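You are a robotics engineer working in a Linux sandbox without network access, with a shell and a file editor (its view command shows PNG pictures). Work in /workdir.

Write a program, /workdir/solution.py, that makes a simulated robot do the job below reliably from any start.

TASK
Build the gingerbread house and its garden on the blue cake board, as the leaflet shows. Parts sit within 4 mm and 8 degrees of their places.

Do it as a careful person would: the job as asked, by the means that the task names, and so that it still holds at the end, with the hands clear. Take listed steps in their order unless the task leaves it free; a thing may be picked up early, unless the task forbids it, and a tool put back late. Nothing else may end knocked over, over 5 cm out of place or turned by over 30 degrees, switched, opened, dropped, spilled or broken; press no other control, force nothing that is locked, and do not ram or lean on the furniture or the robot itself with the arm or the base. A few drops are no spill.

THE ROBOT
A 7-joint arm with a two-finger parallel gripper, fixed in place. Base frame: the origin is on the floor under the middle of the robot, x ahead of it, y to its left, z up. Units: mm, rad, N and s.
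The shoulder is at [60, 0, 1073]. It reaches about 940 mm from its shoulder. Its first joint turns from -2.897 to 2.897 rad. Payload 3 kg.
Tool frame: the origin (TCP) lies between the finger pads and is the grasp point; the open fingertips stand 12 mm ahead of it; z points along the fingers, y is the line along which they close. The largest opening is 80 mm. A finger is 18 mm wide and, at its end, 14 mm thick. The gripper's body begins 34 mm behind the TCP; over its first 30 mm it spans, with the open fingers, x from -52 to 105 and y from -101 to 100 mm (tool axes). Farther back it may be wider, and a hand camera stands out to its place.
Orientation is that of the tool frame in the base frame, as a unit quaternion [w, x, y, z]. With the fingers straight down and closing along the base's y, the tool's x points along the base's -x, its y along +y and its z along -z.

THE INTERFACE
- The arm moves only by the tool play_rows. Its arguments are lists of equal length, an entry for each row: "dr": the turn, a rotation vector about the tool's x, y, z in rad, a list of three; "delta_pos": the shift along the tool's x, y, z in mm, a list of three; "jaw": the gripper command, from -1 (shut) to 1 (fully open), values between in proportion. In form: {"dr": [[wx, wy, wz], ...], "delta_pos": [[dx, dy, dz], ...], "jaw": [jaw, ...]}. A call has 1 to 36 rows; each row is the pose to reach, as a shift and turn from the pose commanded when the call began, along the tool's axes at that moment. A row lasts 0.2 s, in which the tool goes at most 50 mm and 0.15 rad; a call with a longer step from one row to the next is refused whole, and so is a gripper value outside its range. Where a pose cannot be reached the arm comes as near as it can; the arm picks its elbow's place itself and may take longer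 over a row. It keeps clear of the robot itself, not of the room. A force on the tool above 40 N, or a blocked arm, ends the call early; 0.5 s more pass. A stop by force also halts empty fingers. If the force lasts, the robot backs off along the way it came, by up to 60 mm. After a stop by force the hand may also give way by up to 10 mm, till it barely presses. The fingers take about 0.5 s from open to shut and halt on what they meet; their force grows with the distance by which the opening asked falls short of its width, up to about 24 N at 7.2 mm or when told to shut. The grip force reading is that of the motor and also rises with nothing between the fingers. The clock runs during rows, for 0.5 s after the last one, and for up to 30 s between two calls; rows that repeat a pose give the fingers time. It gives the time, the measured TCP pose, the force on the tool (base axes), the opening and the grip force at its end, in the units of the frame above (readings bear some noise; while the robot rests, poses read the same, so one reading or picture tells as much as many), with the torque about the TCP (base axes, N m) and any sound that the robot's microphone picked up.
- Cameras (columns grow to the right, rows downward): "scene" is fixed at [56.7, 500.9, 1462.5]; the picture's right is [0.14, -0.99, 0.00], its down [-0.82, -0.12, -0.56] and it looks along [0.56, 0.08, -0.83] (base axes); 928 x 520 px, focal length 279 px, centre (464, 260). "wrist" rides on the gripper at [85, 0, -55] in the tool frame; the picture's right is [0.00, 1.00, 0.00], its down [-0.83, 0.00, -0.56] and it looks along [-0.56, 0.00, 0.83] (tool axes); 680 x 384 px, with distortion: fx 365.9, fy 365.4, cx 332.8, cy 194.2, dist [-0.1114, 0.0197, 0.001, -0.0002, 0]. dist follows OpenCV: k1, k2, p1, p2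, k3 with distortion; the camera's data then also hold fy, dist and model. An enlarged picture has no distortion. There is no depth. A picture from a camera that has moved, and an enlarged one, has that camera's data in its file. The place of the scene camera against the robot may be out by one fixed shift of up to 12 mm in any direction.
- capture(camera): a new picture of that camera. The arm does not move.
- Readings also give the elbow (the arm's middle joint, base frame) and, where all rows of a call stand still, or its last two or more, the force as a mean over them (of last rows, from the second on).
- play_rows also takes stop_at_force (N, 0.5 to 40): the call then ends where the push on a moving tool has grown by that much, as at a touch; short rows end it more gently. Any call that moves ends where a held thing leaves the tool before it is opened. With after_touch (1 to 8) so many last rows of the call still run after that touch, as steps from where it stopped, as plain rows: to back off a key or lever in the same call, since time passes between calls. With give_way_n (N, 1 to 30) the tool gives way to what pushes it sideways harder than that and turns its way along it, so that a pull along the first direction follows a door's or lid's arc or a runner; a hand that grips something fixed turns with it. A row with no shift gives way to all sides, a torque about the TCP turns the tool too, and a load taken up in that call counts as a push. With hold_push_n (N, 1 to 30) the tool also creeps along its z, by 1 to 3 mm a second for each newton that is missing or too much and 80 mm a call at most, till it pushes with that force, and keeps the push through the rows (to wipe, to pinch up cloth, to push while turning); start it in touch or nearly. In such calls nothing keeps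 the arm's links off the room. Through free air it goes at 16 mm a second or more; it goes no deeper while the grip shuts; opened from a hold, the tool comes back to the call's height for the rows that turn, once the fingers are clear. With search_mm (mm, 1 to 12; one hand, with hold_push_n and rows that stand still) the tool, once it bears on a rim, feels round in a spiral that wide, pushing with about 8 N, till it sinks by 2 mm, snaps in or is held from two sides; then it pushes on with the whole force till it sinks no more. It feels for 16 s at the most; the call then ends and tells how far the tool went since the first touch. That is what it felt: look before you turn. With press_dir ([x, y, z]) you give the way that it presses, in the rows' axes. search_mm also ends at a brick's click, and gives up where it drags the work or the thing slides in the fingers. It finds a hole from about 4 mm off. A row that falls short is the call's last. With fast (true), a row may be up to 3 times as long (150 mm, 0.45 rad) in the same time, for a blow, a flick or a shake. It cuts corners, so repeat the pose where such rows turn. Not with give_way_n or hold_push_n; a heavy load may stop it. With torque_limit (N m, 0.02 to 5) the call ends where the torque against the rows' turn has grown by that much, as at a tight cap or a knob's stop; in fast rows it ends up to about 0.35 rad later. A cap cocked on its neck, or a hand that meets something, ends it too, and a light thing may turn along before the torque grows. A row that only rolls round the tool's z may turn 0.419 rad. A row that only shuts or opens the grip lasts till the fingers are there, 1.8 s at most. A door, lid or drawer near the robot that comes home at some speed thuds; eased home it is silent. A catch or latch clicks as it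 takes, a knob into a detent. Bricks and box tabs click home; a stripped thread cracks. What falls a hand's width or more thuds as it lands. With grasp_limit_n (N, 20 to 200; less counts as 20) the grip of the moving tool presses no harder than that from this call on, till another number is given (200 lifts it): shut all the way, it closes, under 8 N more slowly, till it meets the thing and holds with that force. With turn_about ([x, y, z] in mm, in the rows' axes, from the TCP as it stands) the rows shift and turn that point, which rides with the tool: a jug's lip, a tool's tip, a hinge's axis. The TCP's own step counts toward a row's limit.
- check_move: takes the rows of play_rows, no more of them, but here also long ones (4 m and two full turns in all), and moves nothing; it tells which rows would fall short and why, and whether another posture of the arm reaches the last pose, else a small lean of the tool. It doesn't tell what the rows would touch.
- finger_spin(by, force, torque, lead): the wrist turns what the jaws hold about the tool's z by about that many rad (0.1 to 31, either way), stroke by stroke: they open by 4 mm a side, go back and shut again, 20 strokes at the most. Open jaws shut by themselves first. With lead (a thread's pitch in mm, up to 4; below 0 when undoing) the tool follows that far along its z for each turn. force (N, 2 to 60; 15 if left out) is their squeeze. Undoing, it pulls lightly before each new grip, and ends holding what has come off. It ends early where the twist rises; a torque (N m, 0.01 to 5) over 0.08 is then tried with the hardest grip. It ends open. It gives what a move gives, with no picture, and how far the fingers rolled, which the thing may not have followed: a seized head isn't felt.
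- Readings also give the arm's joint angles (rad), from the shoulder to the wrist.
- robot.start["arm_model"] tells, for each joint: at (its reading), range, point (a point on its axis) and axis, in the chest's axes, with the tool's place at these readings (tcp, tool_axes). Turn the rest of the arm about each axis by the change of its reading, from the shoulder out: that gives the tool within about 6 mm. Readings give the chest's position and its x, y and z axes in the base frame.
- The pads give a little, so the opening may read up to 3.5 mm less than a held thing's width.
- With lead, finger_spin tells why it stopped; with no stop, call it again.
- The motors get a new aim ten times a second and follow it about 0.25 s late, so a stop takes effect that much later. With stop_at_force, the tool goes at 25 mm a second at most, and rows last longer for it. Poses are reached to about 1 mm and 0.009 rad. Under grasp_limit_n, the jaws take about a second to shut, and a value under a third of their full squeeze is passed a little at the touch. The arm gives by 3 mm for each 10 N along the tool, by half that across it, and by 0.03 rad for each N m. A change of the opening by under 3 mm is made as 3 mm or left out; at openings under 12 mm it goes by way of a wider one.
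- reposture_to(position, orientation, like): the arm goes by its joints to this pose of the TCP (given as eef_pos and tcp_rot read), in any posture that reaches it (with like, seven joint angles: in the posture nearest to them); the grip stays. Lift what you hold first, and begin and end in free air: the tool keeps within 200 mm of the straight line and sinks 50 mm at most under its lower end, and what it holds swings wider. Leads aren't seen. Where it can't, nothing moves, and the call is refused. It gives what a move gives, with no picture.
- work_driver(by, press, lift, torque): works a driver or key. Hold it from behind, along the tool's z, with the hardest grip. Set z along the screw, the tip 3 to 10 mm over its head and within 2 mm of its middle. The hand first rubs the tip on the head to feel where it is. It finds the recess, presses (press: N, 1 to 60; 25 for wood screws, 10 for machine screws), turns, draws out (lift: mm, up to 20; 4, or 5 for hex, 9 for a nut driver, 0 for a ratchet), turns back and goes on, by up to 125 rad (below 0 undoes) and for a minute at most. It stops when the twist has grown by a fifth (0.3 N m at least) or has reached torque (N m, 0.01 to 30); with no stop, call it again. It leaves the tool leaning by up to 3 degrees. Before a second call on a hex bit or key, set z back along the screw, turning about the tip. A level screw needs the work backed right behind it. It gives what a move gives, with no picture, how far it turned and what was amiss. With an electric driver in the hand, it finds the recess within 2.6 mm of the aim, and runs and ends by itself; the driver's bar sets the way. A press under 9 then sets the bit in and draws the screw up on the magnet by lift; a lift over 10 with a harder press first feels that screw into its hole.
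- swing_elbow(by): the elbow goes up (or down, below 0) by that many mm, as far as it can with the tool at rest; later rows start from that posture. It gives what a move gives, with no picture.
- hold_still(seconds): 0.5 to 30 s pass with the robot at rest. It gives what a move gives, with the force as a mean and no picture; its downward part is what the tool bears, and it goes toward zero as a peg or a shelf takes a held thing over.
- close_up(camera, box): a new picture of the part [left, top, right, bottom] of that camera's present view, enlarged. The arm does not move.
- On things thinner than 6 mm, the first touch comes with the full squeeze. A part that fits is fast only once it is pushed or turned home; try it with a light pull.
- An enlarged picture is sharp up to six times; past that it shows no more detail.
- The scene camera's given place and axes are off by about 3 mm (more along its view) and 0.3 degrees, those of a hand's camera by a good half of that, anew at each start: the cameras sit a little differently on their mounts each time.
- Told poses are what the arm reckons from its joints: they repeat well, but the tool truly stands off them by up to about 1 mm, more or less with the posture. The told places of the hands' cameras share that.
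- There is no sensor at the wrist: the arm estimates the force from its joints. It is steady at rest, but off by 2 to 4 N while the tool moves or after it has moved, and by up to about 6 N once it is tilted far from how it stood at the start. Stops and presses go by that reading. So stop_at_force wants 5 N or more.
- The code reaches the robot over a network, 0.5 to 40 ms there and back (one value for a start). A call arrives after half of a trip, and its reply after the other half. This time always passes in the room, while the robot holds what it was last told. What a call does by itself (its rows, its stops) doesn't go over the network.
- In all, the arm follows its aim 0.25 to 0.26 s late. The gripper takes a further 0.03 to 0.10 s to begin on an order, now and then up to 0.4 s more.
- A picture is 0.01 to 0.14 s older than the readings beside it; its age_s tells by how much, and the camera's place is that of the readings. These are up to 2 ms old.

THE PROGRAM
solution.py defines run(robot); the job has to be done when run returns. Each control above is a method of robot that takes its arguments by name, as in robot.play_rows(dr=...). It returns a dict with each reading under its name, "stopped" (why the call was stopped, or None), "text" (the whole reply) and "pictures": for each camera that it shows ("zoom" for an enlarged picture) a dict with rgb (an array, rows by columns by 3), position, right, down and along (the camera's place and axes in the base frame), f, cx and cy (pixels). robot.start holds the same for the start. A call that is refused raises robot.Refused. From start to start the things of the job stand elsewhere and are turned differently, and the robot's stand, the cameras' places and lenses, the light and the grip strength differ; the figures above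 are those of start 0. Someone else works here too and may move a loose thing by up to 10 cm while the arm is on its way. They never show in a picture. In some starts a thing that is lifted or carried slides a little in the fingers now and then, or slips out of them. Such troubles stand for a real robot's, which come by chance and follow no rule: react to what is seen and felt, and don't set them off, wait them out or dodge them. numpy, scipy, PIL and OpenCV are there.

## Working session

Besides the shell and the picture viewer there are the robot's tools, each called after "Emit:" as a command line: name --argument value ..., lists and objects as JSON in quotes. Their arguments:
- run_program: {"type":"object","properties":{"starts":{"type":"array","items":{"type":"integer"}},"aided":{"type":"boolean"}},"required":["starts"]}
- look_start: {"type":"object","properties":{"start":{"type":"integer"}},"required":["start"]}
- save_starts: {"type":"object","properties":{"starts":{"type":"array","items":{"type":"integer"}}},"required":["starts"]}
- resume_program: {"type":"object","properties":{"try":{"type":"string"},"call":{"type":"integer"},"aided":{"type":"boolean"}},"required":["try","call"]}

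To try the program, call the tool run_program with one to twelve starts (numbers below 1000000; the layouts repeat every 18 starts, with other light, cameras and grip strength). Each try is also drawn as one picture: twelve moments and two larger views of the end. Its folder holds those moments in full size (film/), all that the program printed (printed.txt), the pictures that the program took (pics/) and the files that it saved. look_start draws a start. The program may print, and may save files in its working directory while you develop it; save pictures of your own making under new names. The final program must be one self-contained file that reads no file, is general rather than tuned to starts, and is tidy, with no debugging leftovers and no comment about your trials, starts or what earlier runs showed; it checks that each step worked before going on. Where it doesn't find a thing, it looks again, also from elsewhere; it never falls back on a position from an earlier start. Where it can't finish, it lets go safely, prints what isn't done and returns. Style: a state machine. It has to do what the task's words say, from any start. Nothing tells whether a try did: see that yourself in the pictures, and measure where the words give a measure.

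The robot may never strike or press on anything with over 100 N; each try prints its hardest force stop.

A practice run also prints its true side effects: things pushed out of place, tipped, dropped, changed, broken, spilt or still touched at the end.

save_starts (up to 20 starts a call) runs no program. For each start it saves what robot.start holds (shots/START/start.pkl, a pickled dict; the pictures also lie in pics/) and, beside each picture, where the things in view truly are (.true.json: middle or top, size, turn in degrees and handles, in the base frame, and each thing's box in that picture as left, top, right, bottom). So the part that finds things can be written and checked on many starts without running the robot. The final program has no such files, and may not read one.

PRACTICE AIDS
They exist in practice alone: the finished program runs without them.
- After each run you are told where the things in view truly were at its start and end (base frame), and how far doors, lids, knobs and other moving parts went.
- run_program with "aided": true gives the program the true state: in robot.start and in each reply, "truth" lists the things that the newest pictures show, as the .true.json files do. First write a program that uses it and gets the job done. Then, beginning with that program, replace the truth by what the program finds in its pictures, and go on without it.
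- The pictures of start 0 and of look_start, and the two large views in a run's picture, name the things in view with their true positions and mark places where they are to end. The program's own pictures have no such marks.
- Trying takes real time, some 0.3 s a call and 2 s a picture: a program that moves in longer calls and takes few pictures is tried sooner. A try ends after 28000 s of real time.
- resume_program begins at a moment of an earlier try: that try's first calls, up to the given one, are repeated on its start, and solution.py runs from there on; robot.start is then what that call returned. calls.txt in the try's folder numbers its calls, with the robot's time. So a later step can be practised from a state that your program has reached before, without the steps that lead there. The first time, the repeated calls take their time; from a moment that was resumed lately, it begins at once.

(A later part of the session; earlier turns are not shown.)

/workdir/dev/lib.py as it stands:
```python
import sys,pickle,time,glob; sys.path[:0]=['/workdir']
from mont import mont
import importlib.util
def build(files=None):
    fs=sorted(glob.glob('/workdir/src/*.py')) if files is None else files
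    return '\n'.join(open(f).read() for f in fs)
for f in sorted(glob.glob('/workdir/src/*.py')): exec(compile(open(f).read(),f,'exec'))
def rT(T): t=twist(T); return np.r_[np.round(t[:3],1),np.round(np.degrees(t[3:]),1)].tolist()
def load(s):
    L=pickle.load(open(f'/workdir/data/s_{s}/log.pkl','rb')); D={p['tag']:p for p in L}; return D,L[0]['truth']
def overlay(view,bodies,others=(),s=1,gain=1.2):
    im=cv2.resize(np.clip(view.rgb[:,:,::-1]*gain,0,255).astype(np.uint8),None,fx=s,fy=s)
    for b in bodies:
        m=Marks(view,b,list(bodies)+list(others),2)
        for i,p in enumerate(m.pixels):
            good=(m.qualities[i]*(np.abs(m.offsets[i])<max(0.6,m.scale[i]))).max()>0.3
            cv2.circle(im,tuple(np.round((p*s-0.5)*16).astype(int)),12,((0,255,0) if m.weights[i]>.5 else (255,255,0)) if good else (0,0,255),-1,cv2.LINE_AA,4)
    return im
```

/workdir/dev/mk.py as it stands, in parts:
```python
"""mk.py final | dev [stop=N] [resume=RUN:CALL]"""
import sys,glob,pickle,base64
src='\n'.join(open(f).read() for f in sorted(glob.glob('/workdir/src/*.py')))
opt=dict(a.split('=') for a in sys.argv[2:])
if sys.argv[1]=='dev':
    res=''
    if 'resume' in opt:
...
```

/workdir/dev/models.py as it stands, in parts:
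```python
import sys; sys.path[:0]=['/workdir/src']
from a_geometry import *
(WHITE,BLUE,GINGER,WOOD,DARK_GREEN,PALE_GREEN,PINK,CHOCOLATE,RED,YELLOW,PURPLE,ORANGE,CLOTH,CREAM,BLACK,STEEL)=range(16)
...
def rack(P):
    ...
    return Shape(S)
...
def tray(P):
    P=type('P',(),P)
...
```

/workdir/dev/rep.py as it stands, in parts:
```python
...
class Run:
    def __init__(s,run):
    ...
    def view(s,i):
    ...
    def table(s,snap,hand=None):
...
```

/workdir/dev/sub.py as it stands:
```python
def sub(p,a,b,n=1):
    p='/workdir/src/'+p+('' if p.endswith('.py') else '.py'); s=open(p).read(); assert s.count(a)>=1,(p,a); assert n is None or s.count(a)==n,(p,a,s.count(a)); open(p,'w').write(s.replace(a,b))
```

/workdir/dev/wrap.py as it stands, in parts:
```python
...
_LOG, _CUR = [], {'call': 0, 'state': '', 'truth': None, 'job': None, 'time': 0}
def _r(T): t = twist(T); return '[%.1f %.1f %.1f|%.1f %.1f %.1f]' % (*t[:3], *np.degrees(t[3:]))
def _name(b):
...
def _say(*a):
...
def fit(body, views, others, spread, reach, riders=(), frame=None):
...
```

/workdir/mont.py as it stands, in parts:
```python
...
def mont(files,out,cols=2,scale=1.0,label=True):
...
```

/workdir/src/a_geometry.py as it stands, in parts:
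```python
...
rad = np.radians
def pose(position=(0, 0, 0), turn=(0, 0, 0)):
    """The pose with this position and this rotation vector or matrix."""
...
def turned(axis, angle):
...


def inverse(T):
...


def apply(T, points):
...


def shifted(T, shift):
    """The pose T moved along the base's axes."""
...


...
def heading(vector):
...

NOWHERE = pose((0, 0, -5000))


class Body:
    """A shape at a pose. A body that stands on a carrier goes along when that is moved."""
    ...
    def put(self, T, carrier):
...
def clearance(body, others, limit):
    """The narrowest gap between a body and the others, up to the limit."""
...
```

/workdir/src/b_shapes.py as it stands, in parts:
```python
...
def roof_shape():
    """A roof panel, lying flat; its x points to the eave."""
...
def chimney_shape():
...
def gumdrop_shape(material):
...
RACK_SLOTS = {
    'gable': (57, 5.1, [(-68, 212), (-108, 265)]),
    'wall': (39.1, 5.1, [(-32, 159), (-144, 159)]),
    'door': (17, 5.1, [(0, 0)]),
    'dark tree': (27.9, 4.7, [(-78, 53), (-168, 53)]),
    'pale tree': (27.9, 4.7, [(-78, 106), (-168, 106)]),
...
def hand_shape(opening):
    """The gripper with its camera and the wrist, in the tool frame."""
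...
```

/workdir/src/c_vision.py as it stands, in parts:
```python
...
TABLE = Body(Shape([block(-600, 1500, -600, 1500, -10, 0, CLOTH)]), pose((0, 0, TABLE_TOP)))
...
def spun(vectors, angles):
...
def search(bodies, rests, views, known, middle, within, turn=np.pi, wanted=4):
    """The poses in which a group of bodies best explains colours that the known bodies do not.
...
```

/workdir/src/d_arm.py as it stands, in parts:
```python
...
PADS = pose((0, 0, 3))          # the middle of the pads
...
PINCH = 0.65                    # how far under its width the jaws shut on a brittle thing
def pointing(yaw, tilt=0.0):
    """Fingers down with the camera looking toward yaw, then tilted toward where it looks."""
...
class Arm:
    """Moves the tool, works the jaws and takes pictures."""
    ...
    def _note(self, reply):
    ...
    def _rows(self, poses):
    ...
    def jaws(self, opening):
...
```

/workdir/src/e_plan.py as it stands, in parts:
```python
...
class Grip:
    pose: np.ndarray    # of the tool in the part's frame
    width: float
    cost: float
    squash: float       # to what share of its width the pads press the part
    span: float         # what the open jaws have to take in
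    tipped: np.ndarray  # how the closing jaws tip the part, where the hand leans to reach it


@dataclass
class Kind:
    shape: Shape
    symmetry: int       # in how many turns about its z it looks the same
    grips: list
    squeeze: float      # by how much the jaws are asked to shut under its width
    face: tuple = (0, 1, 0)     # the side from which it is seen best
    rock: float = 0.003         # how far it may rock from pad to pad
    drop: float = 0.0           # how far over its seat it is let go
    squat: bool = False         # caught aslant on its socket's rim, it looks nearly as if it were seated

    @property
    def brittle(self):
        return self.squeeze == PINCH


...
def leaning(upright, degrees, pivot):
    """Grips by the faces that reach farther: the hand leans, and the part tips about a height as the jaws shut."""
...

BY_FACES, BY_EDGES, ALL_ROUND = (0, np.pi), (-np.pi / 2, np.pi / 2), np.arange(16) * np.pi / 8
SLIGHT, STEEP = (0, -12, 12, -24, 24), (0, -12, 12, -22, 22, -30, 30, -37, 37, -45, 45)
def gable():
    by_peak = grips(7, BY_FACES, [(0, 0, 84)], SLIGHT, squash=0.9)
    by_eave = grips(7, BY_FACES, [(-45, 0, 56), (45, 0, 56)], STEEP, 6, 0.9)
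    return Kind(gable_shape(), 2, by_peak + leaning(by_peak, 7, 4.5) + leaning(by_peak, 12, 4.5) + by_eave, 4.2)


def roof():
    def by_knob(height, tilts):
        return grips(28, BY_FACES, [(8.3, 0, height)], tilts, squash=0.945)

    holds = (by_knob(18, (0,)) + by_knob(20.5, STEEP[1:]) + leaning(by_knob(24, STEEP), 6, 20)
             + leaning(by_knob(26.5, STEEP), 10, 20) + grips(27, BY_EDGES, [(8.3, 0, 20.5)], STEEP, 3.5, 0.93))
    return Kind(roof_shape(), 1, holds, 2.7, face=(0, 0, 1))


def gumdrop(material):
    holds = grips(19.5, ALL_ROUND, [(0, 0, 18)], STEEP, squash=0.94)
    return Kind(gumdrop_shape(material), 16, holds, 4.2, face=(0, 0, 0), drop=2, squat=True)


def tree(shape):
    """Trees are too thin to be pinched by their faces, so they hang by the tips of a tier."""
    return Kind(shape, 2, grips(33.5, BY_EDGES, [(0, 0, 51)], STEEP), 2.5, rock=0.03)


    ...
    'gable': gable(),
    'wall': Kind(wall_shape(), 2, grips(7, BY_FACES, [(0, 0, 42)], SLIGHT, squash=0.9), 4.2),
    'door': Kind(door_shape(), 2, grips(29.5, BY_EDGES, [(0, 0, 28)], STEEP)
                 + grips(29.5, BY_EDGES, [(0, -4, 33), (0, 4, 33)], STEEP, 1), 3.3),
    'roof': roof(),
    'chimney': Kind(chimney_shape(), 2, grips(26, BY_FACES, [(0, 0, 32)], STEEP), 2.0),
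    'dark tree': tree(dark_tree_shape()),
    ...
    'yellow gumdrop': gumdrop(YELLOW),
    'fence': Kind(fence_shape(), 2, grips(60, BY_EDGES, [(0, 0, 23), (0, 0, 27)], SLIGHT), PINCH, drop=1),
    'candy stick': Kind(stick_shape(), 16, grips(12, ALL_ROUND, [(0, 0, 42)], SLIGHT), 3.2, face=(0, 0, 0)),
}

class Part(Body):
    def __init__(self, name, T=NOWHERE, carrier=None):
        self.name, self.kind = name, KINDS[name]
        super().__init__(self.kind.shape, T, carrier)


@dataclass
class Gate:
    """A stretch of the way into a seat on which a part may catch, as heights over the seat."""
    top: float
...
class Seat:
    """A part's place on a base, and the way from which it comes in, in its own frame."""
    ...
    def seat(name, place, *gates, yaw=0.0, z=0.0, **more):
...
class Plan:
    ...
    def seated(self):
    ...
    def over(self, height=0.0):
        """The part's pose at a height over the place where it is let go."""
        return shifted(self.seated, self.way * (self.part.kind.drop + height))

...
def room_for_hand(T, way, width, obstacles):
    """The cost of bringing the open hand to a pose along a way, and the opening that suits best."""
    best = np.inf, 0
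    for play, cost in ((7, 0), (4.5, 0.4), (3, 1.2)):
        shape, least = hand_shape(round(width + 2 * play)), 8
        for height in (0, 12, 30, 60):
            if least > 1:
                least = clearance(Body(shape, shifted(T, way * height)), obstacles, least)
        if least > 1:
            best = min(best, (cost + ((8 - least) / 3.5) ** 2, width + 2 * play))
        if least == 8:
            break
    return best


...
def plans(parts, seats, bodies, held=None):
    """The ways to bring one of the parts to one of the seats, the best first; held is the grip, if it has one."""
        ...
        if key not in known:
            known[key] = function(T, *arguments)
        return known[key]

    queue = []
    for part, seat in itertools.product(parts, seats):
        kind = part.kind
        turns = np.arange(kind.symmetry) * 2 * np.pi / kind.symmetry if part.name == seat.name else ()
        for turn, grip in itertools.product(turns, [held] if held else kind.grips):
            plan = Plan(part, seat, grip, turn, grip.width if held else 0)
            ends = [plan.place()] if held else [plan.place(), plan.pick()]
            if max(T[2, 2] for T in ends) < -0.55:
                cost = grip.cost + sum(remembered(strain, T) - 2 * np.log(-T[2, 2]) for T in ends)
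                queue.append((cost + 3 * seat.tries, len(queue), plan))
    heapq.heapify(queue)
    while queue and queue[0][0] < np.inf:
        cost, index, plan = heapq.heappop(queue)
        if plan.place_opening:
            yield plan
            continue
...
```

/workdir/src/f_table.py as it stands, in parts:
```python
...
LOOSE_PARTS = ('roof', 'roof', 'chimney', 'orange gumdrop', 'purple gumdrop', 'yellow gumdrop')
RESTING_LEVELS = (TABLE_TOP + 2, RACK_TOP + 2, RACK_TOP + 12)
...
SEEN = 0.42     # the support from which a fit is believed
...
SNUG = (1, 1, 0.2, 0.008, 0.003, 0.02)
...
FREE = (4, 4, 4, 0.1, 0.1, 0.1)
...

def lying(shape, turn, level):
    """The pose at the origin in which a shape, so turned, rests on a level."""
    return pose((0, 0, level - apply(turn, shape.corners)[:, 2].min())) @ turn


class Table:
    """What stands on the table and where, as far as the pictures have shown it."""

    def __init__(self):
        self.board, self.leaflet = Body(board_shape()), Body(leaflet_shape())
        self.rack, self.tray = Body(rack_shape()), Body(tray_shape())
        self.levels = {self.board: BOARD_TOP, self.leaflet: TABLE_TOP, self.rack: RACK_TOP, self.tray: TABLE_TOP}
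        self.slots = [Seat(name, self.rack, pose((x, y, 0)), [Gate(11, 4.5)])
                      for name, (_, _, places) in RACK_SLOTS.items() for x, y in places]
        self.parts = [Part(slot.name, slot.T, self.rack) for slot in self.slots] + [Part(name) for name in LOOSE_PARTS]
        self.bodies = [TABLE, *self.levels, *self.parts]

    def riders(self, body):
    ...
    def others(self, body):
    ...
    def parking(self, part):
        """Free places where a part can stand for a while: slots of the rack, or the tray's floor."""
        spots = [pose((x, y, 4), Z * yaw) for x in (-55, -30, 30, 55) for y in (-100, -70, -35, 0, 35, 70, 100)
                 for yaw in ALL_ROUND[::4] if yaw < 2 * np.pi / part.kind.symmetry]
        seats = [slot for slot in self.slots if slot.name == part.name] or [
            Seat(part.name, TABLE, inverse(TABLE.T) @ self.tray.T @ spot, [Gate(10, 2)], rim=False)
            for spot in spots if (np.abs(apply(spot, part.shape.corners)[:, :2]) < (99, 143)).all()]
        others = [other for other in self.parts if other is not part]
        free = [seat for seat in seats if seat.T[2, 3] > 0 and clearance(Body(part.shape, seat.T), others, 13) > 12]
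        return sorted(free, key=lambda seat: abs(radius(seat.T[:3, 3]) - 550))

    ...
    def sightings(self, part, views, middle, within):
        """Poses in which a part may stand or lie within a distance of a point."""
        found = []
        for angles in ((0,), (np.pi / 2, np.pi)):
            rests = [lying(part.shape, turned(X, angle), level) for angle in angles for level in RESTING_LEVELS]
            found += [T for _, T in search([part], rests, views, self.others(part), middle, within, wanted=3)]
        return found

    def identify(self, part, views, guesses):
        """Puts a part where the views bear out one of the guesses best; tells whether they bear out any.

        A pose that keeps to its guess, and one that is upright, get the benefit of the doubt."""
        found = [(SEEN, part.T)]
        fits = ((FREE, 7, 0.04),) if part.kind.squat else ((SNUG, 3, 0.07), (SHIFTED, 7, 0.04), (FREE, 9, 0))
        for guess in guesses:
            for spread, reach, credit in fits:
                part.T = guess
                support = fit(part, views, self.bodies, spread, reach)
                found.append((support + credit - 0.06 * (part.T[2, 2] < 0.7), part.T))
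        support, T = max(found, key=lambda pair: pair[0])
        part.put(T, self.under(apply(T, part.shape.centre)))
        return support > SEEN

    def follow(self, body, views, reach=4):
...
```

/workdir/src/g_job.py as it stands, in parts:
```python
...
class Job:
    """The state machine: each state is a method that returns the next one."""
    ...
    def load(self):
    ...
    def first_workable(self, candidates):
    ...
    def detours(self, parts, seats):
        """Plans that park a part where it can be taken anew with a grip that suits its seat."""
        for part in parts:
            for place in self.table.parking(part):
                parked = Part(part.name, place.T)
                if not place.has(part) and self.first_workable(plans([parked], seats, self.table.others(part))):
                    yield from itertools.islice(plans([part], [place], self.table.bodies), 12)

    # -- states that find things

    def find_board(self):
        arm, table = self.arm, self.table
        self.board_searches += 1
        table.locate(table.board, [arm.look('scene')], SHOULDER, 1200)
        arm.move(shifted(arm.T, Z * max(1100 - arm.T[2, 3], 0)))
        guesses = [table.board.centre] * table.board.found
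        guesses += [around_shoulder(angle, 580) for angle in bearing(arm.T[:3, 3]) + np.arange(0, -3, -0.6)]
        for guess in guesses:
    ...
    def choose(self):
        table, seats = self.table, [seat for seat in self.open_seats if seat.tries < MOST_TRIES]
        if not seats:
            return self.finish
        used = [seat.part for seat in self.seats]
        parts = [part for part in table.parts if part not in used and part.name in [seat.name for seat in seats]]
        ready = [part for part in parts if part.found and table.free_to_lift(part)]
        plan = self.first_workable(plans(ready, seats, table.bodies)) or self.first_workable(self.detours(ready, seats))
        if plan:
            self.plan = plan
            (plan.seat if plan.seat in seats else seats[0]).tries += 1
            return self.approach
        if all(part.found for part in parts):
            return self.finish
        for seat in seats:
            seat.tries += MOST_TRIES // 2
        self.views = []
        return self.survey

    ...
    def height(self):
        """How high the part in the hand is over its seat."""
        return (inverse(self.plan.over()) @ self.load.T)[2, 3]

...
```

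```bash
cd /workdir/dev; python3 - <<'E'
from sub import sub
sub('f_table','''def lying(shape, turn, level):
    """The pose at the origin in which a shape, so turned, rests on a level."""
    return pose((0, 0, level - apply(turn, shape.corners)[:, 2].min())) @ turn


''','')
sub('a_geometry','''NOWHERE = pose((0, 0, -5000))
''','''def lying(shape, turn, level):
    """The pose at the origin in which a shape, so turned, rests on a level."""
    return pose((0, 0, level - apply(turn, shape.corners)[:, 2].min())) @ turn


NOWHERE = pose((0, 0, -5000))
''')
sub('e_plan','''    tipped: np.ndarray  # how the closing jaws tip the part, where the hand leans to reach it
''','''    tipped: np.ndarray  # how the closing jaws tip the part, where the hand leans to reach it
    slant: tuple = (0, 0, 0)    # how far from upright the part is let go, as a rotation vector
''')
sub('e_plan','''    grips: list
''','''    grips: list
    spare_grips: list   # for when it has fallen over
''')
sub('e_plan','''BY_FACES, BY_EDGES, ALL_ROUND =''','''def erecting(width, yaws, height, reach, tilts=(40, 45, 50), slant=0):
    """Grips that stand up a part that lies: the hand leans halfway, and the pads' corners reach just past its middle.

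    A stout part need not be turned all the way: let go aslant, it drops onto its foot."""
    def grip(yaw, tilt, short):
        spot = spun(np.array([reach - short - 9 * (np.cos(tilt) + np.sin(tilt)), 0, height]), yaw)
        return Grip(pose(spot) @ pointing(yaw, tilt) @ inverse(PADS), width, 4 + 4 * short, 1.0, width, np.eye(4),
                    tuple(spun(Y * rad(slant), yaw)))
    return list(itertools.starmap(grip, itertools.product(yaws, rad(tilts), (-1.5, 0, 0.8))))


BY_FACES, BY_EDGES, ALL_ROUND =''')
sub('e_plan','''width, 4 + 4 * short, 1.0,''','''width, 4 + short, 1.0,''')
sub('e_plan','''leaning(by_peak, 12, 4.5) + by_eave, 4.2)''','''leaning(by_peak, 12, 4.5) + by_eave, [], 4.2)''')
sub('e_plan','''Kind(roof_shape(), 1, holds, 2.7''','''Kind(roof_shape(), 1, holds, [], 2.7''')
sub('e_plan','''    return Kind(gumdrop_shape(material), 16, holds, 4.2, face=(0, 0, 0), drop=2, squat=True)
''','''    spare = erecting(19.5, BY_EDGES, 12, 7, (45, 60), 28)
    return Kind(gumdrop_shape(material), 16, holds, spare, 4.2, face=(0, 0, 0), drop=2, squat=True)


def chimney():
    holds = grips(26, BY_FACES, [(0, 0, 32)], STEEP) + grips(27.5, BY_EDGES, [(0, 0, 33)], (0, -12, 12), 2)
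    spare = erecting(26, BY_FACES, 32, -3, (45, 55), 22) + erecting(27.5, BY_EDGES, 32, -3, (42, 52), 15)
    return Kind(chimney_shape(), 2, holds, spare, 2.0)
''')
sub('e_plan','''grips(33.5, BY_EDGES, [(0, 0, 51)], STEEP), 2.5, rock=0.03)''','''grips(33.5, BY_EDGES, [(0, 0, 51)], STEEP), erecting(33.5, BY_EDGES, 49, 1.5), 2.5,
                rock=0.03)''')
sub('e_plan','''SLIGHT, squash=0.9), 4.2),
    'door\'''','''SLIGHT, squash=0.9),
                 erecting(74, BY_EDGES, 47, 2), 4.2),
    'door\'''')
sub('e_plan','''(0, 4, 33)], STEEP, 1), 3.3),''','''(0, 4, 33)], STEEP, 1), erecting(29.5, BY_EDGES, 28, 2), 3.3),''')
sub('e_plan','''Kind(chimney_shape(), 2, grips(26, BY_FACES, [(0, 0, 32)], STEEP), 2.0),''','''chimney(),''')
sub('e_plan','''(0, 0, 27)], SLIGHT), PINCH, drop=1),''','''(0, 0, 27)], SLIGHT),
                  erecting(60, BY_EDGES, 25, 2), PINCH, drop=1),''')
sub('e_plan','''[(0, 0, 42)], SLIGHT), 3.2, face=(0, 0, 0)),''','''[(0, 0, 42)], SLIGHT),
                        erecting(12, BY_EDGES, 45, 4), 3.2, face=(0, 0, 0)),''')
sub('e_plan','''        super().__init__(self.kind.shape, T, carrier)
''','''        super().__init__(self.kind.shape, T, carrier)

    @property
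    def grips(self):
        return self.kind.grips + self.kind.spare_grips * bool(self.T[2, 2] < 0.8)
''')
sub('e_plan','''        return shifted(self.seated, self.way * (self.part.kind.drop + height))''','''        slant = lying(self.part.shape, pose(turn=self.grip.slant), 0)
        return shifted(self.seated @ slant, self.way * (self.part.kind.drop + height))''')
sub('e_plan','''    for play, cost in ((7, 0), (4.5, 0.4), (3, 1.2)):
        shape, least = hand_shape(round(width + 2 * play)), 8
''','''    for play, cost in ((7, 0), (4.5, 0.4), (3, 1.2)):
        opening = min(width + 2 * play, 80)
        shape, least = hand_shape(round(opening)), 8
''')
sub('e_plan','''** 2, width + 2 * play))''','''** 2, opening))''')
sub('e_plan','''[held] if held else kind.grips):
''','''[held] if held else part.grips):
''')
sub('e_plan','''            if max(T[2, 2] for T in ends) < -0.55:''','''            if max(T[2, 2] for T in ends) < -0.55 and (seat.base is TABLE or not any(grip.slant)):''')
sub('g_job','''        return (inverse(self.plan.over()) @ self.load.T)[2, 3]''','''        return (self.load.T - self.plan.over())[:3, 3] @ self.plan.seated[:3, 2]''')
# slots
sub('f_table','''        self.slots = [Seat(name, self.rack, pose((x, y, 0)), [Gate(11, 4.5)])
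                      for name, (_, _, places) in RACK_SLOTS.items() for x, y in places]
        self.parts = [Part(slot.name, slot.T, self.rack) for slot in self.slots] + [Part(name) for name in LOOSE_PARTS]
''','''        self.parts = [Part(name, self.rack.T @ pose((x, y, 0)), self.rack)
                      for name, (_, _, places) in RACK_SLOTS.items() for x, y in places]
        self.parts += map(Part, LOOSE_PARTS)
''')
sub('f_table','''        spots = [pose((x, y, 4), Z * yaw) for x in (-55, -30, 30, 55) for y in (-100, -70, -35, 0, 35, 70, 100)
                 for yaw in ALL_ROUND[::4] if yaw < 2 * np.pi / part.kind.symmetry]
        seats = [slot for slot in self.slots if slot.name == part.name] or [
            Seat(part.name, TABLE, inverse(TABLE.T) @ self.tray.T @ spot, [Gate(10, 2)], rim=False)
            for spot in spots if (np.abs(apply(spot, part.shape.corners)[:, :2]) < (99, 143)).all()]
''','''        if part.name in RACK_SLOTS:
            length, width, _ = RACK_SLOTS[part.name]
            seats = [Seat(part.name, self.rack, pose((x, y, 0)), [Gate(11, 4.5)])
                     for half_x, half_y, places in RACK_SLOTS.values() if half_x >= length and half_y >= width
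                     for x, y in places]
        else:
            spots = [pose((x, y, 4), Z * yaw) for x in (-55, -30, 30, 55) for y in (-100, -70, -35, 0, 35, 70, 100)
                     for yaw in ALL_ROUND[::4] if yaw < 2 * np.pi / part.kind.symmetry]
            seats = [Seat(part.name, TABLE, inverse(TABLE.T) @ self.tray.T @ spot, [Gate(10, 2)], rim=False)
                     for spot in spots if (np.abs(apply(spot, part.shape.corners)[:, :2]) < (99, 143)).all()]
''')
sub('f_table','''        for angles in ((0,), (np.pi / 2, np.pi)):
            rests = [lying(part.shape, turned(X, angle), level) for angle in angles for level in RESTING_LEVELS]
            found += [T for _, T in search([part], rests, views, self.others(part), middle, within, wanted=3)]
''','''        for turns in ([0 * X], [90 * X], [35 * X, 60 * X], [90 * Y, 180 * X]):
            rests = [lying(part.shape, pose(turn=rad(turn)), level) for turn in turns for level in RESTING_LEVELS]
            found += [T for _, T in search([part], rests, views, self.others(part), middle, within, wanted=2)]
''')
sub('f_table','''        support, T = max(found, key=lambda pair: pair[0])
        part.put(''','''        support, T = max(found, key=lambda pair: pair[0])
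        if part.kind.symmetry > 2:
            T = T @ turned(Z, heading(T[2]) - np.pi / 2)    # a round part's x is kept level
        part.put(''')
sub('g_job','''    # -- states that find things
''','''    def clearings(self, parts):
        """Plans that take a loose part away from the side of those that are wanted."""
        for other in self.table.riders(None):
            if other not in parts and clearance(other, parts, 30) < 30:
                for place in self.table.parking(other):
                    if clearance(Body(other.shape, place.T), parts, 50) == 50:
                        yield from itertools.islice(plans([other], [place], self.table.bodies), 12)

    # -- states that find things
''')
sub('g_job','''        plan = self.first_workable(plans(ready, seats, table.bodies)) or self.first_workable(self.detours(ready, seats))
''','''        ways = plans(ready, seats, table.bodies), self.detours(ready, seats), self.clearings(ready)
        plan = next(filter(None, map(self.first_workable, ways)), None)
''')
E
cat > idt.py <<'E'
from rep import *
def test(run,ids,idx=None,rad_=None):
    r=Run(run); V=[r.view(i) for i in ids]; t=r.table(r.V[ids[-1]][9]); st=[s for s in r.S if s[2]<=ids[0]][-1]; p=t.parts[st[3]['plan']['part']]
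    t0=time.time(); g=[p.T]+t.sightings(p,V,p.centre,rad_ or p.shape.radius+30); t1=time.time()
    ok=t.identify(p,V,g); s=fit(p,V,t.bodies,SNUG,2)
    print(run,ids,p.name,ok,'%.2f'%s,np.round(p.centre,1),'tilt %.0f'%np.degrees(np.arccos(p.T[2,2])),'%.0fs %.0fs'%(t1-t0,time.time()-t1),flush=True)
    return [overlay(v,[p],t.others(p)) for v in V]
if __name__=='__main__':
    test('036_start103',[632,635,639],rad_=220)
    ims=test('036_start103',[643,647])+test('036_start103',[587,591])+test('036_start103',[669,673])
    mont(ims,'/workdir/m.png',3,0.7)
E
python3 idt.py
```

```text
036_start103 [632, 635, 639] orange gumdrop True 0.92 [444.9 305.5 768.8] tilt 56 3s 1s
036_start103 [643, 647] orange gumdrop True 0.75 [445.4 305.9 767.8] tilt 56 3s 1s
036_start103 [587, 591] purple gumdrop True 0.87 [468.2 264.8 767.7] tilt 24 3s 1s
036_start103 [669, 673] orange gumdrop True 0.59 [446.5 306.1 767.3] tilt 28 3s 1s
```

```bash
cd /workdir/dev; python3 - <<'E'
from sub import sub
sub('f_table','''        support, T = max(found, key=lambda pair: pair[0])
        if part.kind.symmetry''','''        support, part.T = max(found, key=lambda pair: pair[0])
        T = part.T
        # A fit that was held back by its guess gets farther from where it ended.
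        while SEEN < support < 0.75 and (gain := fit(part, views, self.bodies, FREE, 7) - support) > 0.05:
            support, T = support + gain, part.T
        if part.kind.symmetry''')
E
python3 idt.py; cat > ex16.py <<'E'

_rng = np.random.default_rng()
_carry, _play, _finish = Job.carry, Arm._play, Job.finish
_dropped = []
def carry(self):
    p = self.plan
    if p.seat in self.seats and p.part not in _dropped and p.part.name not in ('gable',):
        _dropped.append(p.part); _CUR['drop'] = _rng.uniform(15, 190)
    return _carry(self)
Job.carry = carry
def _play2(self, poses, **options):
    far = _CUR.pop('drop', None)
    if far is None: return _play(self, poses, **options)
    P = np.array([T[:3, 3] for T in poses]); s = np.cumsum(np.linalg.norm(np.diff(np.vstack([self.T[:3, 3], P]), axis=0), axis=1))
    k = min(int(np.searchsorted(s, far)), len(poses) - 4, 26)
    rows = self._rows(poses[:k + 3]); rows['jaw'][k:] = [min(self.width + 6, 80) / 40 - 1] * 3
    _say('DROP', _CUR['job'].plan.part.name, 'at %.0f mm, z %.0f' % (s[k], P[k, 2]))
    self._note(self.robot.play_rows(**rows)); self.commanded = self.T
    o = self.opening; self.jaws(o)
    return False
Arm._play = _play2
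def finish(self):
    if not self.open_seats or not self.plan: return _finish(self)
    used = [s.part for s in self.seats]; seats = self.open_seats
    left = [p for p in self.table.parts if p not in used and p.name in [s.name for s in seats]]
    part = next((p for p in left if p in _dropped), left[0]); seat = next(s for s in seats if s.name == part.name)
    _say('SKIP', part.name, _r(part.T), 'tilt %.0f' % np.degrees(np.arccos(min(1, part.T[2, 2]))), 'on', _name(part.carrier) if part.carrier else None, 'tries', seat.tries)
    seat.part = part
    for s in seats: s.tries = 0
    for s in self.seats:
        if s.mate is seat: s.part = next(p for p in self.table.parts if p.name == s.name and p not in used)
    return self.choose
Job.finish = finish
E
cd ..; python3 dev/mk.py dev extra=dev/ex16.py; python3 dev/dry.py 2>&1 | head -0; cd dev; python3 dry.py 0 9 3 | cut -c1-900
```

```text
036_start103 [632, 635, 639] orange gumdrop True 0.92 [444.9 305.5 768.8] tilt 56 4s 1s
036_start103 [643, 647] orange gumdrop True 0.75 [445.4 305.9 767.8] tilt 56 3s 1s
036_start103 [587, 591] purple gumdrop True 0.88 [468.3 264.7 767.7] tilt 20 3s 1s
036_start103 [669, 673] orange gumdrop True 0.57 [446.  305.8 767.5] tilt 33 3s 1s
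2070 lines
3 16s gab t0/0 z84 s561/453 b0.7/0.5 o14/14 w7 | gab t0/0 z84 s625/537 b0.8/0.7 o14/14 w7 | wal t0/0 z42 s503/506 b0.5/0.5 o14/14 w7 | wal t0/0 z42 s547/496 b0.6/0.5 o14/14 w7 | doo t12/12 z33 s390/400 b0.5/0.1 o14/14 w29.5 | roo t12/26 z20 s628/499 b0.6/0.8 o14/14 w28 | roo t12/26 z20 s583/527 b0.6/0.9 o14/14 w28 | chi t0/0 z32 s467/495 b0.4/0.7 o14/14 w26 | dar t0/0 z51 s470/455 b0.5/0.5 o14/14 w33.5 | dar t12/12 z51 s462/439 b0.7/0.5 o14/14 w33.5 | pal t22/22 z51 s584/397 b1.1/-0.2 o14/9 w33.5 | pal t22/22 z51 s545/372 b1.0/-0.2 o14/9 w33.5 | pur t22/22 z18 s608/354 b1.0/-0.3 o14/14 w19.5 | ora t22/22 z18 s571/354 b0.9/-0.3 o14/14 w19.5 | yel t22/22 z18 s470/365 b0.7/-0.3 o14/14 w19.5 | fen t0/0 z27 s432/387 b0.4/0.3 o14/14 w60 | fen t0/0 z27 s382/368 b0.3/0.3 o14/14 w60 | can t24/24 z42 s533/366 b1.0/0.5 o14/14 w12 | can t24/24 z42 s479/342 b0.9/0.4 o14/14 w12
```

Emit:
run_program --starts '[120,121,122,123,124,125]' --aided true

```text
start 120: the program ran to its end; ended at 2494 s after 1304 calls; force stops 0; side effects: none; picture: runs/037_start120/film.png
truly, at the start (base frame, mm): cake board middle [423.0, 475.0, 754.0], turned -49.0 degrees; gingerbread gable middle [256.0, 719.0, 802.0], turned -47.0 degrees; gingerbread wall middle [165.0, 739.0, 779.0], turned -47.0 degrees; gingerbread roof middle [637.0, 346.0, 757.0], turned -44.0 degrees; dark tree biscuit middle [71.0, 685.0, 785.0], turned -47.0 degrees; pale tree biscuit middle [110.0, 721.0, 789.0], turned -47.0 degrees; fence wafer middle [33.0, 648.0, 767.0], turned -47.0 degrees; candy stick middle [186.0, 561.0, 778.0], turned -47.0 degrees; gingerbread gable middle [268.0, 785.0, 802.0], turned -47.0 degrees; gingerbread wall middle [242.0, 657.0, 779.0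], turned -47.0 degrees; gingerbread roof middle [716.0, 270.0, 757.0], turned -44.0 degrees; dark tree biscuit middle [133.0, 619.0, 785.0], turned -47.0 degrees; pale tree biscuit middle [171.0, 655.0, 789.0], turned -47.0 degrees; fence wafer middle [94.0, 582.0, 767.0], turned -47.0 degrees; candy stick middle [225.0, 597.0, 778.0], turned -47.0 degrees; chocolate door middle [147.0, 525.0, 773.0], turned -47.0 degrees
truly, at the end (base frame, mm): cake board middle [423.0, 475.0, 754.0], turned -49.0 degrees; gingerbread gable middle [390.0, 519.0, 825.0], turned -37.0 degrees; gingerbread wall middle [293.0, 676.0, 762.0], turned -62.0 degrees; gingerbread roof middle [497.0, 470.0, 809.0], turned -56.0 degrees; dark tree biscuit middle [134.0, 684.0, 763.0], turned -45.0 degrees; pale tree biscuit middle [115.0, 726.0, 789.0], turned -47.0 degrees; fence wafer middle [87.0, 645.0, 761.0], turned -25.0 degrees; candy stick middle [254.0, 506.0, 782.0], turned -116.0 degrees; gingerbread gable middle [457.0, 560.0, 830.0], turned -46.0 degrees; gingerbread wall middle [336.0, 630.0, 756.0], turned -62.0 degrees; gingerbread roof middle [358.0, 610.0, 774.0], turned -54.0 degrees; dark tree biscuit middle [237.0, 440.0, 743.0], turned 70.0 degrees; pale tree biscuit middle [172.0, 654.0, 789.0], turned -47.0 degrees; fence wafer middle [406.0, 356.0, 771.0], turned 131.0 degrees; candy stick middle [283.0, 521.0, 760.0], turned 42.0 degrees; chocolate door middle [302.0, 473.0, 766.0], turned 47.0 degrees
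The house and its garden are built.
real 2979 s, sim 2494 s, calls 1304

start 121: the program ran to its end; ended at 2357 s after 1417 calls; force stops 0; side effects: none; picture: runs/037_start121/film.png
truly, at the start (base frame, mm): cake board middle [510.0, 302.0, 754.0], turned -48.0 degrees; gingerbread gable middle [366.0, 542.0, 802.0], turned -45.0 degrees; gingerbread wall middle [274.0, 559.0, 779.0], turned -45.0 degrees; gingerbread roof middle [746.0, 174.0, 757.0], turned -47.0 degrees; dark tree biscuit middle [182.0, 501.0, 785.0], turned -45.0 degrees; pale tree biscuit middle [220.0, 538.0, 789.0], turned -45.0 degrees; fence wafer middle [145.0, 463.0, 767.0], turned -45.0 degrees; candy stick middle [301.0, 382.0, 778.0], turned -45.0 degrees; gingerbread gable middle [375.0, 608.0, 802.0], turned -45.0 degrees; gingerbread wall middle [354.0, 479.0, 779.0], turned -45.0 degrees; gingerbread roof middle [821.0, 94.0, 757.0], turned -47.0 degrees; dark tree biscuit middle [246.0, 437.0, 785.0], turned -45.0 degrees; pale tree biscuit middle [284.0, 474.0, 789.0], turned -45.0 degrees; fence wafer middle [209.0, 400.0, 767.0], turned -45.0 degrees; candy stick middle [339.0, 419.0, 778.0], turned -45.0 degrees; chocolate door middle [264.0, 344.0, 773.0], turned -45.0 degrees
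truly, at the end (base frame, mm): cake board middle [510.0, 302.0, 754.0], turned -48.0 degrees; gingerbread gable middle [509.0, 301.0, 806.0], turned -48.0 degrees; gingerbread wall middle [574.0, 290.0, 783.0], turned -138.0 degrees; gingerbread roof middle [512.0, 360.0, 843.0], turned 132.0 degrees; dark tree biscuit middle [420.0, 365.0, 789.0], turned 42.0 degrees; pale tree biscuit middle [563.0, 207.0, 793.0], turned 132.0 degrees; fence wafer middle [204.0, 446.0, 762.0], turned -31.0 degrees; candy stick middle [342.0, 342.0, 782.0], turned -98.0 degrees; gingerbread gable middle [571.0, 357.0, 806.0], turned -48.0 degrees; gingerbread wall middle [506.0, 368.0, 783.0], turned -138.0 degrees; gingerbread roof middle [568.0, 298.0, 843.0], turned -48.0 degrees; dark tree biscuit middle [563.0, 206.0, 789.0], turned -138.0 degrees; pale tree biscuit middle [348.0, 415.0, 785.0], turned -134.0 degrees; fence wafer middle [494.0, 182.0, 771.0], turned -48.0 degrees; candy stick middle [334.0, 423.0, 779.0], turned -42.0 degrees; chocolate door middle [392.0, 298.0, 766.0], turned 42.0 degrees
The house and its garden are built.
real 2641 s, sim 2357 s, calls 1417

start 122: the program ran to its end; ended at 2268 s after 1312 calls; force stops 0; side effects: house fence0 broken; picture: runs/037_start122/film.png
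truly, at the start (base frame, mm): cake board middle [455.0, 456.0, 754.0], turned 52.0 degrees; gingerbread gable middle [287.0, 687.0, 802.0], turned -46.0 degrees; gingerbread wall middle [196.0, 704.0, 779.0], turned -46.0 degrees; gingerbread roof middle [677.0, 316.0, 757.0], turned -45.0 degrees; dark tree biscuit middle [103.0, 647.0, 785.0], turned -46.0 degrees; pale tree biscuit middle [141.0, 684.0, 789.0], turned -46.0 degrees; fence wafer middle [65.0, 610.0, 767.0], turned -46.0 degrees; candy stick middle [221.0, 527.0, 778.0], turned -46.0 degrees; gingerbread gable middle [296.0, 752.0, 802.0], turned -46.0 degrees; gingerbread wall middle [274.0, 624.0, 779.0], turned -46.0 degrees; gingerbread roof middle [754.0, 237.0, 757.0], turned -45.0 degrees; dark tree biscuit middle [166.0, 583.0, 785.0], turned -46.0 degrees; pale tree biscuit middle [204.0, 620.0, 789.0], turned -46.0 degrees; fence wafer middle [128.0, 545.0, 767.0], turned -46.0 degrees; candy stick middle [259.0, 564.0, 778.0], turned -46.0 degrees; chocolate door middle [183.0, 490.0, 773.0], turned -46.0 degrees
truly, at the end (base frame, mm): cake board middle [455.0, 456.0, 754.0], turned 52.0 degrees; gingerbread gable middle [456.0, 455.0, 806.0], turned -128.0 degrees; gingerbread wall middle [456.0, 521.0, 783.0], turned -38.0 degrees; gingerbread roof middle [449.0, 514.0, 843.0], turned 52.0 degrees; dark tree biscuit middle [408.0, 356.0, 789.0], turned 142.0 degrees; pale tree biscuit middle [540.0, 524.0, 793.0], turned -128.0 degrees; fence wafer middle [-11984.0, 391.0, -59983.0], turned 52.0 degrees; candy stick middle [339.0, 571.0, 746.0], turned 116.0 degrees; gingerbread gable middle [391.0, 506.0, 806.0], turned 52.0 degrees; gingerbread wall middle [391.0, 440.0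, 783.0], turned -38.0 degrees; gingerbread roof middle [397.0, 447.0, 843.0], turned -128.0 degrees; dark tree biscuit middle [541.0, 524.0, 789.0], turned 142.0 degrees; pale tree biscuit middle [230.0, 591.0, 790.0], turned -46.0 degrees; fence wafer middle [479.0, 338.0, 771.0], turned 52.0 degrees; candy stick middle [259.0, 562.0, 778.0], turned -45.0 degrees; biscuit chimney middle [503.0, 262.0, 759.0], turned -134.0 degrees
The house and its garden are built.
real 2575 s, sim 2268 s, calls 1312

start 123: the program ran to its end; ended at 2422 s after 1304 calls; force stops 0; side effects: none; picture: runs/037_start123/film.png
truly, at the start (base frame, mm): cake board middle [440.0, 515.0, 754.0], turned -43.0 degrees; gingerbread gable middle [295.0, 756.0, 802.0], turned -47.0 degrees; gingerbread wall middle [205.0, 775.0, 779.0], turned -47.0 degrees; gingerbread roof middle [691.0, 378.0, 757.0], turned -43.0 degrees; dark tree biscuit middle [111.0, 719.0, 785.0], turned -47.0 degrees; pale tree biscuit middle [150.0, 756.0, 789.0], turned -47.0 degrees; fence wafer middle [73.0, 683.0, 767.0], turned -47.0 degrees; candy stick middle [227.0, 597.0, 778.0], turned -47.0 degrees; gingerbread gable middle [306.0, 821.0, 802.0], turned -47.0 degrees; gingerbread wall middle [282.0, 693.0, 779.0], turned -47.0 degrees; gingerbread roof middle [771.0, 303.0, 757.0], turned -43.0 degrees; dark tree biscuit middle [173.0, 654.0, 785.0], turned -47.0 degrees; pale tree biscuit middle [211.0, 690.0, 789.0], turned -47.0 degrees; fence wafer middle [135.0, 617.0, 767.0], turned -47.0 degrees; candy stick middle [265.0, 634.0, 778.0], turned -47.0 degrees; chocolate door middle [188.0, 561.0, 773.0], turned -47.0 degrees
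truly, at the end (base frame, mm): cake board middle [440.0, 515.0, 754.0], turned -43.0 degrees; gingerbread gable middle [439.0, 514.0, 806.0], turned -43.0 degrees; gingerbread roof middle [554.0, 474.0, 793.0], turned -43.0 degrees; dark tree biscuit middle [158.0, 644.0, 762.0], turned 64.0 degrees; pale tree biscuit middle [150.0, 755.0, 789.0], turned -46.0 degrees; fence wafer middle [52.0, 661.0, 751.0], turned 134.0 degrees; candy stick middle [252.0, 557.0, 758.0], turned 44.0 degrees; gingerbread gable middle [497.0, 575.0, 806.0], turned -43.0 degrees; gingerbread wall middle [279.0, 689.0, 779.0], turned -46.0 degrees; gingerbread roof middle [499.0, 516.0, 843.0], turned -43.0 degrees; dark tree biscuit middle [227.0, 479.0, 743.0], turned -4.0 degrees; pale tree biscuit middle [212.0, 690.0, 789.0], turned -46.0 degrees; fence wafer middle [238.0, 515.0, 752.0], turned -46.0 degrees; candy stick middle [283.0, 603.0, 756.0], turned 80.0 degrees; chocolate door middle [342.0, 522.0, 763.0], turned 108.0 degrees; biscuit chimney middle [469.0, 544.0, 773.0], turned -43.0 degrees
The house and its garden are built.
real 2963 s, sim 2422 s, calls 1304

start 124: the program ran to its end; ended at 2433 s after 1360 calls; force stops 1, the hardest at 40 N; side effects: none; picture: runs/037_start124/film.png
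truly, at the start (base frame, mm): cake board middle [498.0, 461.0, 754.0], turned -46.0 degrees; gingerbread gable middle [282.0, 695.0, 802.0], turned -44.0 degrees; gingerbread wall middle [190.0, 709.0, 779.0], turned -44.0 degrees; gingerbread roof middle [698.0, 311.0, 757.0], turned -46.0 degrees; dark tree biscuit middle [100.0, 649.0, 785.0], turned -44.0 degrees; pale tree biscuit middle [136.0, 688.0, 789.0], turned -44.0 degrees; fence wafer middle [63.0, 611.0, 767.0], turned -44.0 degrees; candy stick middle [221.0, 533.0, 778.0], turned -44.0 degrees; gingerbread gable middle [290.0, 761.0, 802.0], turned -44.0 degrees; gingerbread wall middle [271.0, 632.0, 779.0], turned -44.0 degrees; gingerbread roof middle [775.0, 232.0, 757.0], turned -46.0 degrees; dark tree biscuit middle [165.0, 587.0, 785.0], turned -44.0 degrees; pale tree biscuit middle [202.0, 625.0, 789.0], turned -44.0 degrees; fence wafer middle [128.0, 549.0, 767.0], turned -44.0 degrees; candy stick middle [258.0, 572.0, 778.0], turned -44.0 degrees; chocolate door middle [185.0, 495.0, 773.0], turned -44.0 degrees
truly, at the end (base frame, mm): cake board middle [498.0, 461.0, 754.0], turned -46.0 degrees; gingerbread gable middle [496.0, 461.0, 806.0], turned -47.0 degrees; gingerbread wall middle [174.0, 693.0, 762.0], turned -44.0 degrees; gingerbread roof middle [498.0, 520.0, 843.0], turned 134.0 degrees; dark tree biscuit middle [553.0, 366.0, 789.0], turned 43.0 degrees; pale tree biscuit middle [103.0, 588.0, 776.0], turned -71.0 degrees; fence wafer middle [62.0, 610.0, 767.0], turned -44.0 degrees; candy stick middle [309.0, 474.0, 746.0], turned -128.0 degrees; gingerbread gable middle [557.0, 518.0, 806.0], turned -46.0 degrees; gingerbread roof middle [556.0, 459.0,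 843.0], turned -47.0 degrees; dark tree biscuit middle [285.0, 449.0, 760.0], turned 153.0 degrees; pale tree biscuit middle [202.0, 626.0, 789.0], turned -44.0 degrees; fence wafer middle [128.0, 548.0, 767.0], turned -44.0 degrees; candy stick middle [353.0, 512.0, 760.0], turned 56.0 degrees; chocolate door middle [242.0, 503.0, 753.0], turned -20.0 degrees; biscuit chimney middle [527.0, 489.0, 877.0], turned -47.0 degrees
The house and its garden are built.
real 2888 s, sim 2433 s, calls 1360

start 125: the program ran to its end; ended at 3012 s after 1619 calls; force stops 0; side effects: none; picture: runs/037_start125/film.png
truly, at the start (base frame, mm): cake board middle [517.0, 428.0, 754.0], turned -40.0 degrees; gingerbread gable middle [324.0, 662.0, 802.0], turned -44.0 degrees; gingerbread wall middle [233.0, 677.0, 779.0], turned -44.0 degrees; gingerbread roof middle [725.0, 263.0, 757.0], turned -50.0 degrees; dark tree biscuit middle [142.0, 618.0, 785.0], turned -44.0 degrees; pale tree biscuit middle [179.0, 656.0, 789.0], turned -44.0 degrees; fence wafer middle [105.0, 580.0, 767.0], turned -44.0 degrees; candy stick middle [262.0, 500.0, 778.0], turned -44.0 degrees; gingerbread gable middle [333.0, 727.0, 802.0], turned -44.0 degrees; gingerbread wall middle [313.0, 599.0, 779.0], turned -44.0 degrees; gingerbread roof middle [796.0, 179.0, 757.0], turned -50.0 degrees; dark tree biscuit middle [206.0, 555.0, 785.0], turned -44.0 degrees; pale tree biscuit middle [243.0, 593.0, 789.0], turned -44.0 degrees; fence wafer middle [169.0, 517.0, 767.0], turned -44.0 degrees; candy stick middle [299.0, 538.0, 778.0], turned -44.0 degrees; chocolate door middle [225.0, 463.0, 773.0], turned -44.0 degrees
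truly, at the end (base frame, mm): cake board middle [517.0, 428.0, 754.0], turned -40.0 degrees; gingerbread gable middle [516.0, 427.0, 806.0], turned -40.0 degrees; gingerbread wall middle [326.0, 649.0, 762.0], turned -48.0 degrees; gingerbread roof middle [511.0, 487.0, 843.0], turned 140.0 degrees; dark tree biscuit middle [203.0, 625.0, 764.0], turned -49.0 degrees; pale tree biscuit middle [183.0, 662.0, 789.0], turned -44.0 degrees; fence wafer middle [397.0, 409.0, 771.0], turned -40.0 degrees; candy stick middle [308.0, 359.0, 746.0], turned -165.0 degrees; gingerbread gable middle [570.0, 491.0, 806.0], turned -40.0 degrees; gingerbread wall middle [504.0, 491.0, 783.0], turned -130.0 degrees; gingerbread roof middle [575.0, 432.0, 843.0], turned -40.0 degrees; dark tree biscuit middle [301.0, 427.0, 743.0], turned -150.0 degrees; pale tree biscuit middle [243.0, 593.0, 789.0], turned -44.0 degrees; fence wafer middle [517.0, 308.0, 771.0], turned -40.0 degrees; candy stick middle [363.0, 466.0, 782.0], turned -113.0 degrees; chocolate door middle [252.0, 415.0, 749.0], turned -135.0 degrees
The house and its garden are built.
real 3610 s, sim 3012 s, calls 1619
```

```bash
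cd /workdir/dev; cat > dr.py <<'E'
import sys,glob,re
from scipy.spatial.transform import Rotation
import numpy as np
for f in sorted(glob.glob(f'/workdir/runs/{sys.argv[1]}*/trace.txt')):
    print('==',f.split('/')[-2]); cur=None; out=[]
    for l in open(f):
        if l.startswith('DROP'):
            m=re.match(r'DROP (.*) at (\d+)',l); cur=[m[1].replace(' gumdrop','').replace(' tree','').replace('candy ','')+':'+m[2]]; out.append(cur)
        elif cur is None: continue
        elif l.startswith('  ident'):
            ok='True' in l; s=max(eval(re.search(r'(True|False) (\[[^\]]*\])',l)[2]) or [0]); m=re.search(r'at\[(\S+) (\S+) (\S+)\|(\S+) (\S+) (\S+?)\]',l)
            if state=='CHECK': cur.append('ok' if ok else 'F')
            elif state!='SEEK' or not ok:
                t='%.0f'%np.degrees(np.arccos(Rotation.from_rotvec(np.radians([float(x) for x in m.groups()[3:]])).as_matrix()[2,2])) if m else 'seat'
                cur.append('(%.1f,%s)'%(s,t) if ok else 'nf')
        elif l.startswith('SKIP'): cur.append('SKIP'+re.search(r' on (\w+)',l)[1][:2])
        elif re.match(r'[A-Z_]+ @',l):
            state=l.split()[0]; c=l.split()[1]
            if state=='APPROACH': cur.append('A'+c)
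            if state in('LOST','BACK_OFF','PUT_BACK','SET_DOWN','SURVEY'): cur.append({'LOST':'L','BACK_OFF':'B','PUT_BACK':'PB','SET_DOWN':'SD','SURVEY':'SV'}[state])
            if state=='SEEK' and prev in('APPROACH','GRASP'): cur.append(prev[0].lower()+'!')
            prev=state
    for c in out:
        if c[-1][0]=='A': c.pop()
        print(' ',re.sub(r'(B )\1+',lambda m:'B%d '%(len(m[0])//2),' '.join(c))[:170])
E
python3 dr.py 037
```

```text
== 037_start120
  wall:193 L (1.0,89)
  wall:109 L (0.9,90) SKIPNo SKIPra
  door:149 L (0.9,90) SKIPbo
  roof:55 L (0.9,5) A@257 ok
  roof:142 L (0.9,5) A@333 F nf SV (0.6,90) SKIPbo
  chimney:147 L (0.8,0) A@425 g! (0.8,0) A@457 g! (0.8,0) A@490 g! (0.8,0) A@522 F nf SV nf nf nf nf SKIPNo
  dark:171 L (0.9,90)
  dark:130 L (0.8,74) SKIPNo SKIPra
  orange:138 L (1.0,0)
  purple:138 L (1.0,94)
  yellow:156 L (0.9,2) A@813 ok A@854 ok A@893 g! (1.0,90) SKIPNo
  fence:124 L (0.9,74)
  fence:88 L (0.9,1) A@1084 ok SKIPra
  stick:95 L nf
  stick:102 L nf SV nf nf nf nf nf nf nf nf nf nf nf (0.6,96) SV nf nf nf nf nf nf nf nf SKIPNo SV nf nf nf nf nf nf nf nf SV nf nf nf nf nf nf nf nf SKIPNo
== 037_start121
  wall:76 L (0.9,0) A@139 ok
  wall:81 L (0.9,0) A@217 ok
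  door:123 L (0.8,90) SKIPbo
  roof:87 L (1.0,8) A@343 ok
  roof:156 L (1.0,5) A@423 L (1.0,5) A@461 ok
  chimney:23 L (0.8,1) A@538 ok
  dark:106 L (0.8,91)
  dark:42 L (0.9,12) A@650 ok A@687 ok A@726 ok
  pale:64 L (0.9,0)
  pale:130 L (0.9,30) A@844 ok SKIPra
  purple:186 L (0.9,92)
  yellow:51 L (1.0,1)
  orange:193 L (1.0,0) A@1005 ok A@1042 ok A@1084 ok (0.9,seat) A@1143 ok
  fence:98 L (0.9,90)
  fence:91 L (0.9,0) A@1282 ok SKIPra
  stick:64 L nf SV nf nf nf nf SV nf nf nf nf SKIPNo SKIPra
== 037_start122
  wall:76 L (0.9,0) A@137 ok
  wall:162 L (0.9,0) A@216 ok
  door:173 L (0.9,0) A@302 ok
  roof:184 L nf A@372 g! (0.9,20)
  roof:76 L (0.9,20) A@439 ok SV (0.8,0) A@482 ok
  chimney:136 L (0.8,74) SKIPNo
  dark:88 L (0.9,12) A@605 ok
  dark:92 L (0.9,12) A@688 ok
  pale:120 L (0.9,64)
  pale:113 L (0.9,0) A@809 ok SKIPra
  orange:85 L (1.0,1)
  yellow:108 L (0.8,96) A@951 ok SKIPbo SKIPNo
  fence:194 L (0.9,0)
  fence:77 L (0.8,0) A@1105 ok A@1154 L (0.5,0) SKIPbo
  stick:185 L nf SV nf nf nf nf SV nf nf nf nf SKIPNo SKIPra
== 037_start123
  wall:96 L (0.7,167)
  wall:45 L (0.9,0) A@170 ok SKIPra
  door:132 L (0.9,96) SKIPbo
  roof:198 L nf
  roof:31 L (0.9,0) A@327 ok SV nf nf (0.5,170) SKIPbo
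  chimney:106 L (0.9,0) A@424 F (0.9,100) SKIPbo
  dark:185 L (0.9,90)
  dark:90 L (0.9,101) SKIPNo SKIPra
  orange:59 L (1.0,1)
  yellow:26 L (0.9,90)
  purple:90 L (0.9,93) A@752 ok SKIPNo SKIPNo
  fence:138 L (0.9,63)
  fence:187 L (0.9,90) A@1014 a! (0.9,58) A@1058 F (0.5,seat) SKIPNo SKIPNo
  stick:20 L nf
  stick:150 L nf SV nf nf nf nf nf nf nf nf SV nf nf nf nf nf nf nf nf SKIPNo SV nf nf nf nf nf nf nf nf SV nf nf nf nf nf nf nf nf SKIPNo
== 037_start124
  wall:76 L (0.9,0) A@139 ok
  wall:90 L (0.9,82) SKIPra
  door:41 L (0.9,90) SKIPra
  roof:146 L (1.0,6)
  roof:159 L (1.0,0) A@349 L (0.9,0) A@384 ok A@418 PB13 PB SD (0.9,seat) A@553 L (0.9,0) A@591 ok
  chimney:171 L (0.8,106) A@670 ok (0.8,seat) A@730 ok
  dark:178 L (0.9,104)
  dark:74 L (0.9,1) A@848 ok SKIPNo
  pale:115 L (0.9,53) SKIPra
  orange:59 L (0.9,0)
  purple:110 L (0.8,93)
  yellow:138 L (1.0,1) A@1055 ok A@1097 ok SKIPNo SKIPra SKIPra A@1165 a! (0.7,11)
  stick:121 L nf
  stick:96 L nf SV (0.5,15) nf nf nf nf SV nf nf nf nf SKIPNo SV nf nf nf nf SV nf nf nf nf SKIPNo
== 037_start125
  wall:173 L (0.9,0) A@163 ok
  wall:190 L (0.9,89) SKIPra
  door:80 L (0.9,74) SKIPNo
  roof:23 L (0.9,0) A@329 ok
  roof:162 L (0.9,5) A@410 ok
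  chimney:76 L (0.8,101) A@492 ok (0.8,seat) A@553 ok
  dark:119 L (0.9,91)
  dark:98 L (0.9,89) SKIPNo SKIPra
  yellow:107 L (0.9,89)
  orange:198 L (0.8,14)
  purple:63 L (0.8,42) A@800 B6 ok (0.7,seat) A@919 a! (0.9,93) A@945 F (0.7,seat) A@1028 ok A@1066 ok SKIPbo SKIPNo
  fence:186 L (0.8,0)
  fence:43 L (0.8,0) A@1292 B ok A@1398 ok
  stick:138 L nf
  stick:188 L nf SV nf nf nf nf nf nf nf nf SV nf nf nf nf nf nf nf nf SKIPNo SV nf nf nf nf nf nf nf nf SV nf nf nf nf nf nf nf nf SKIPNo
```

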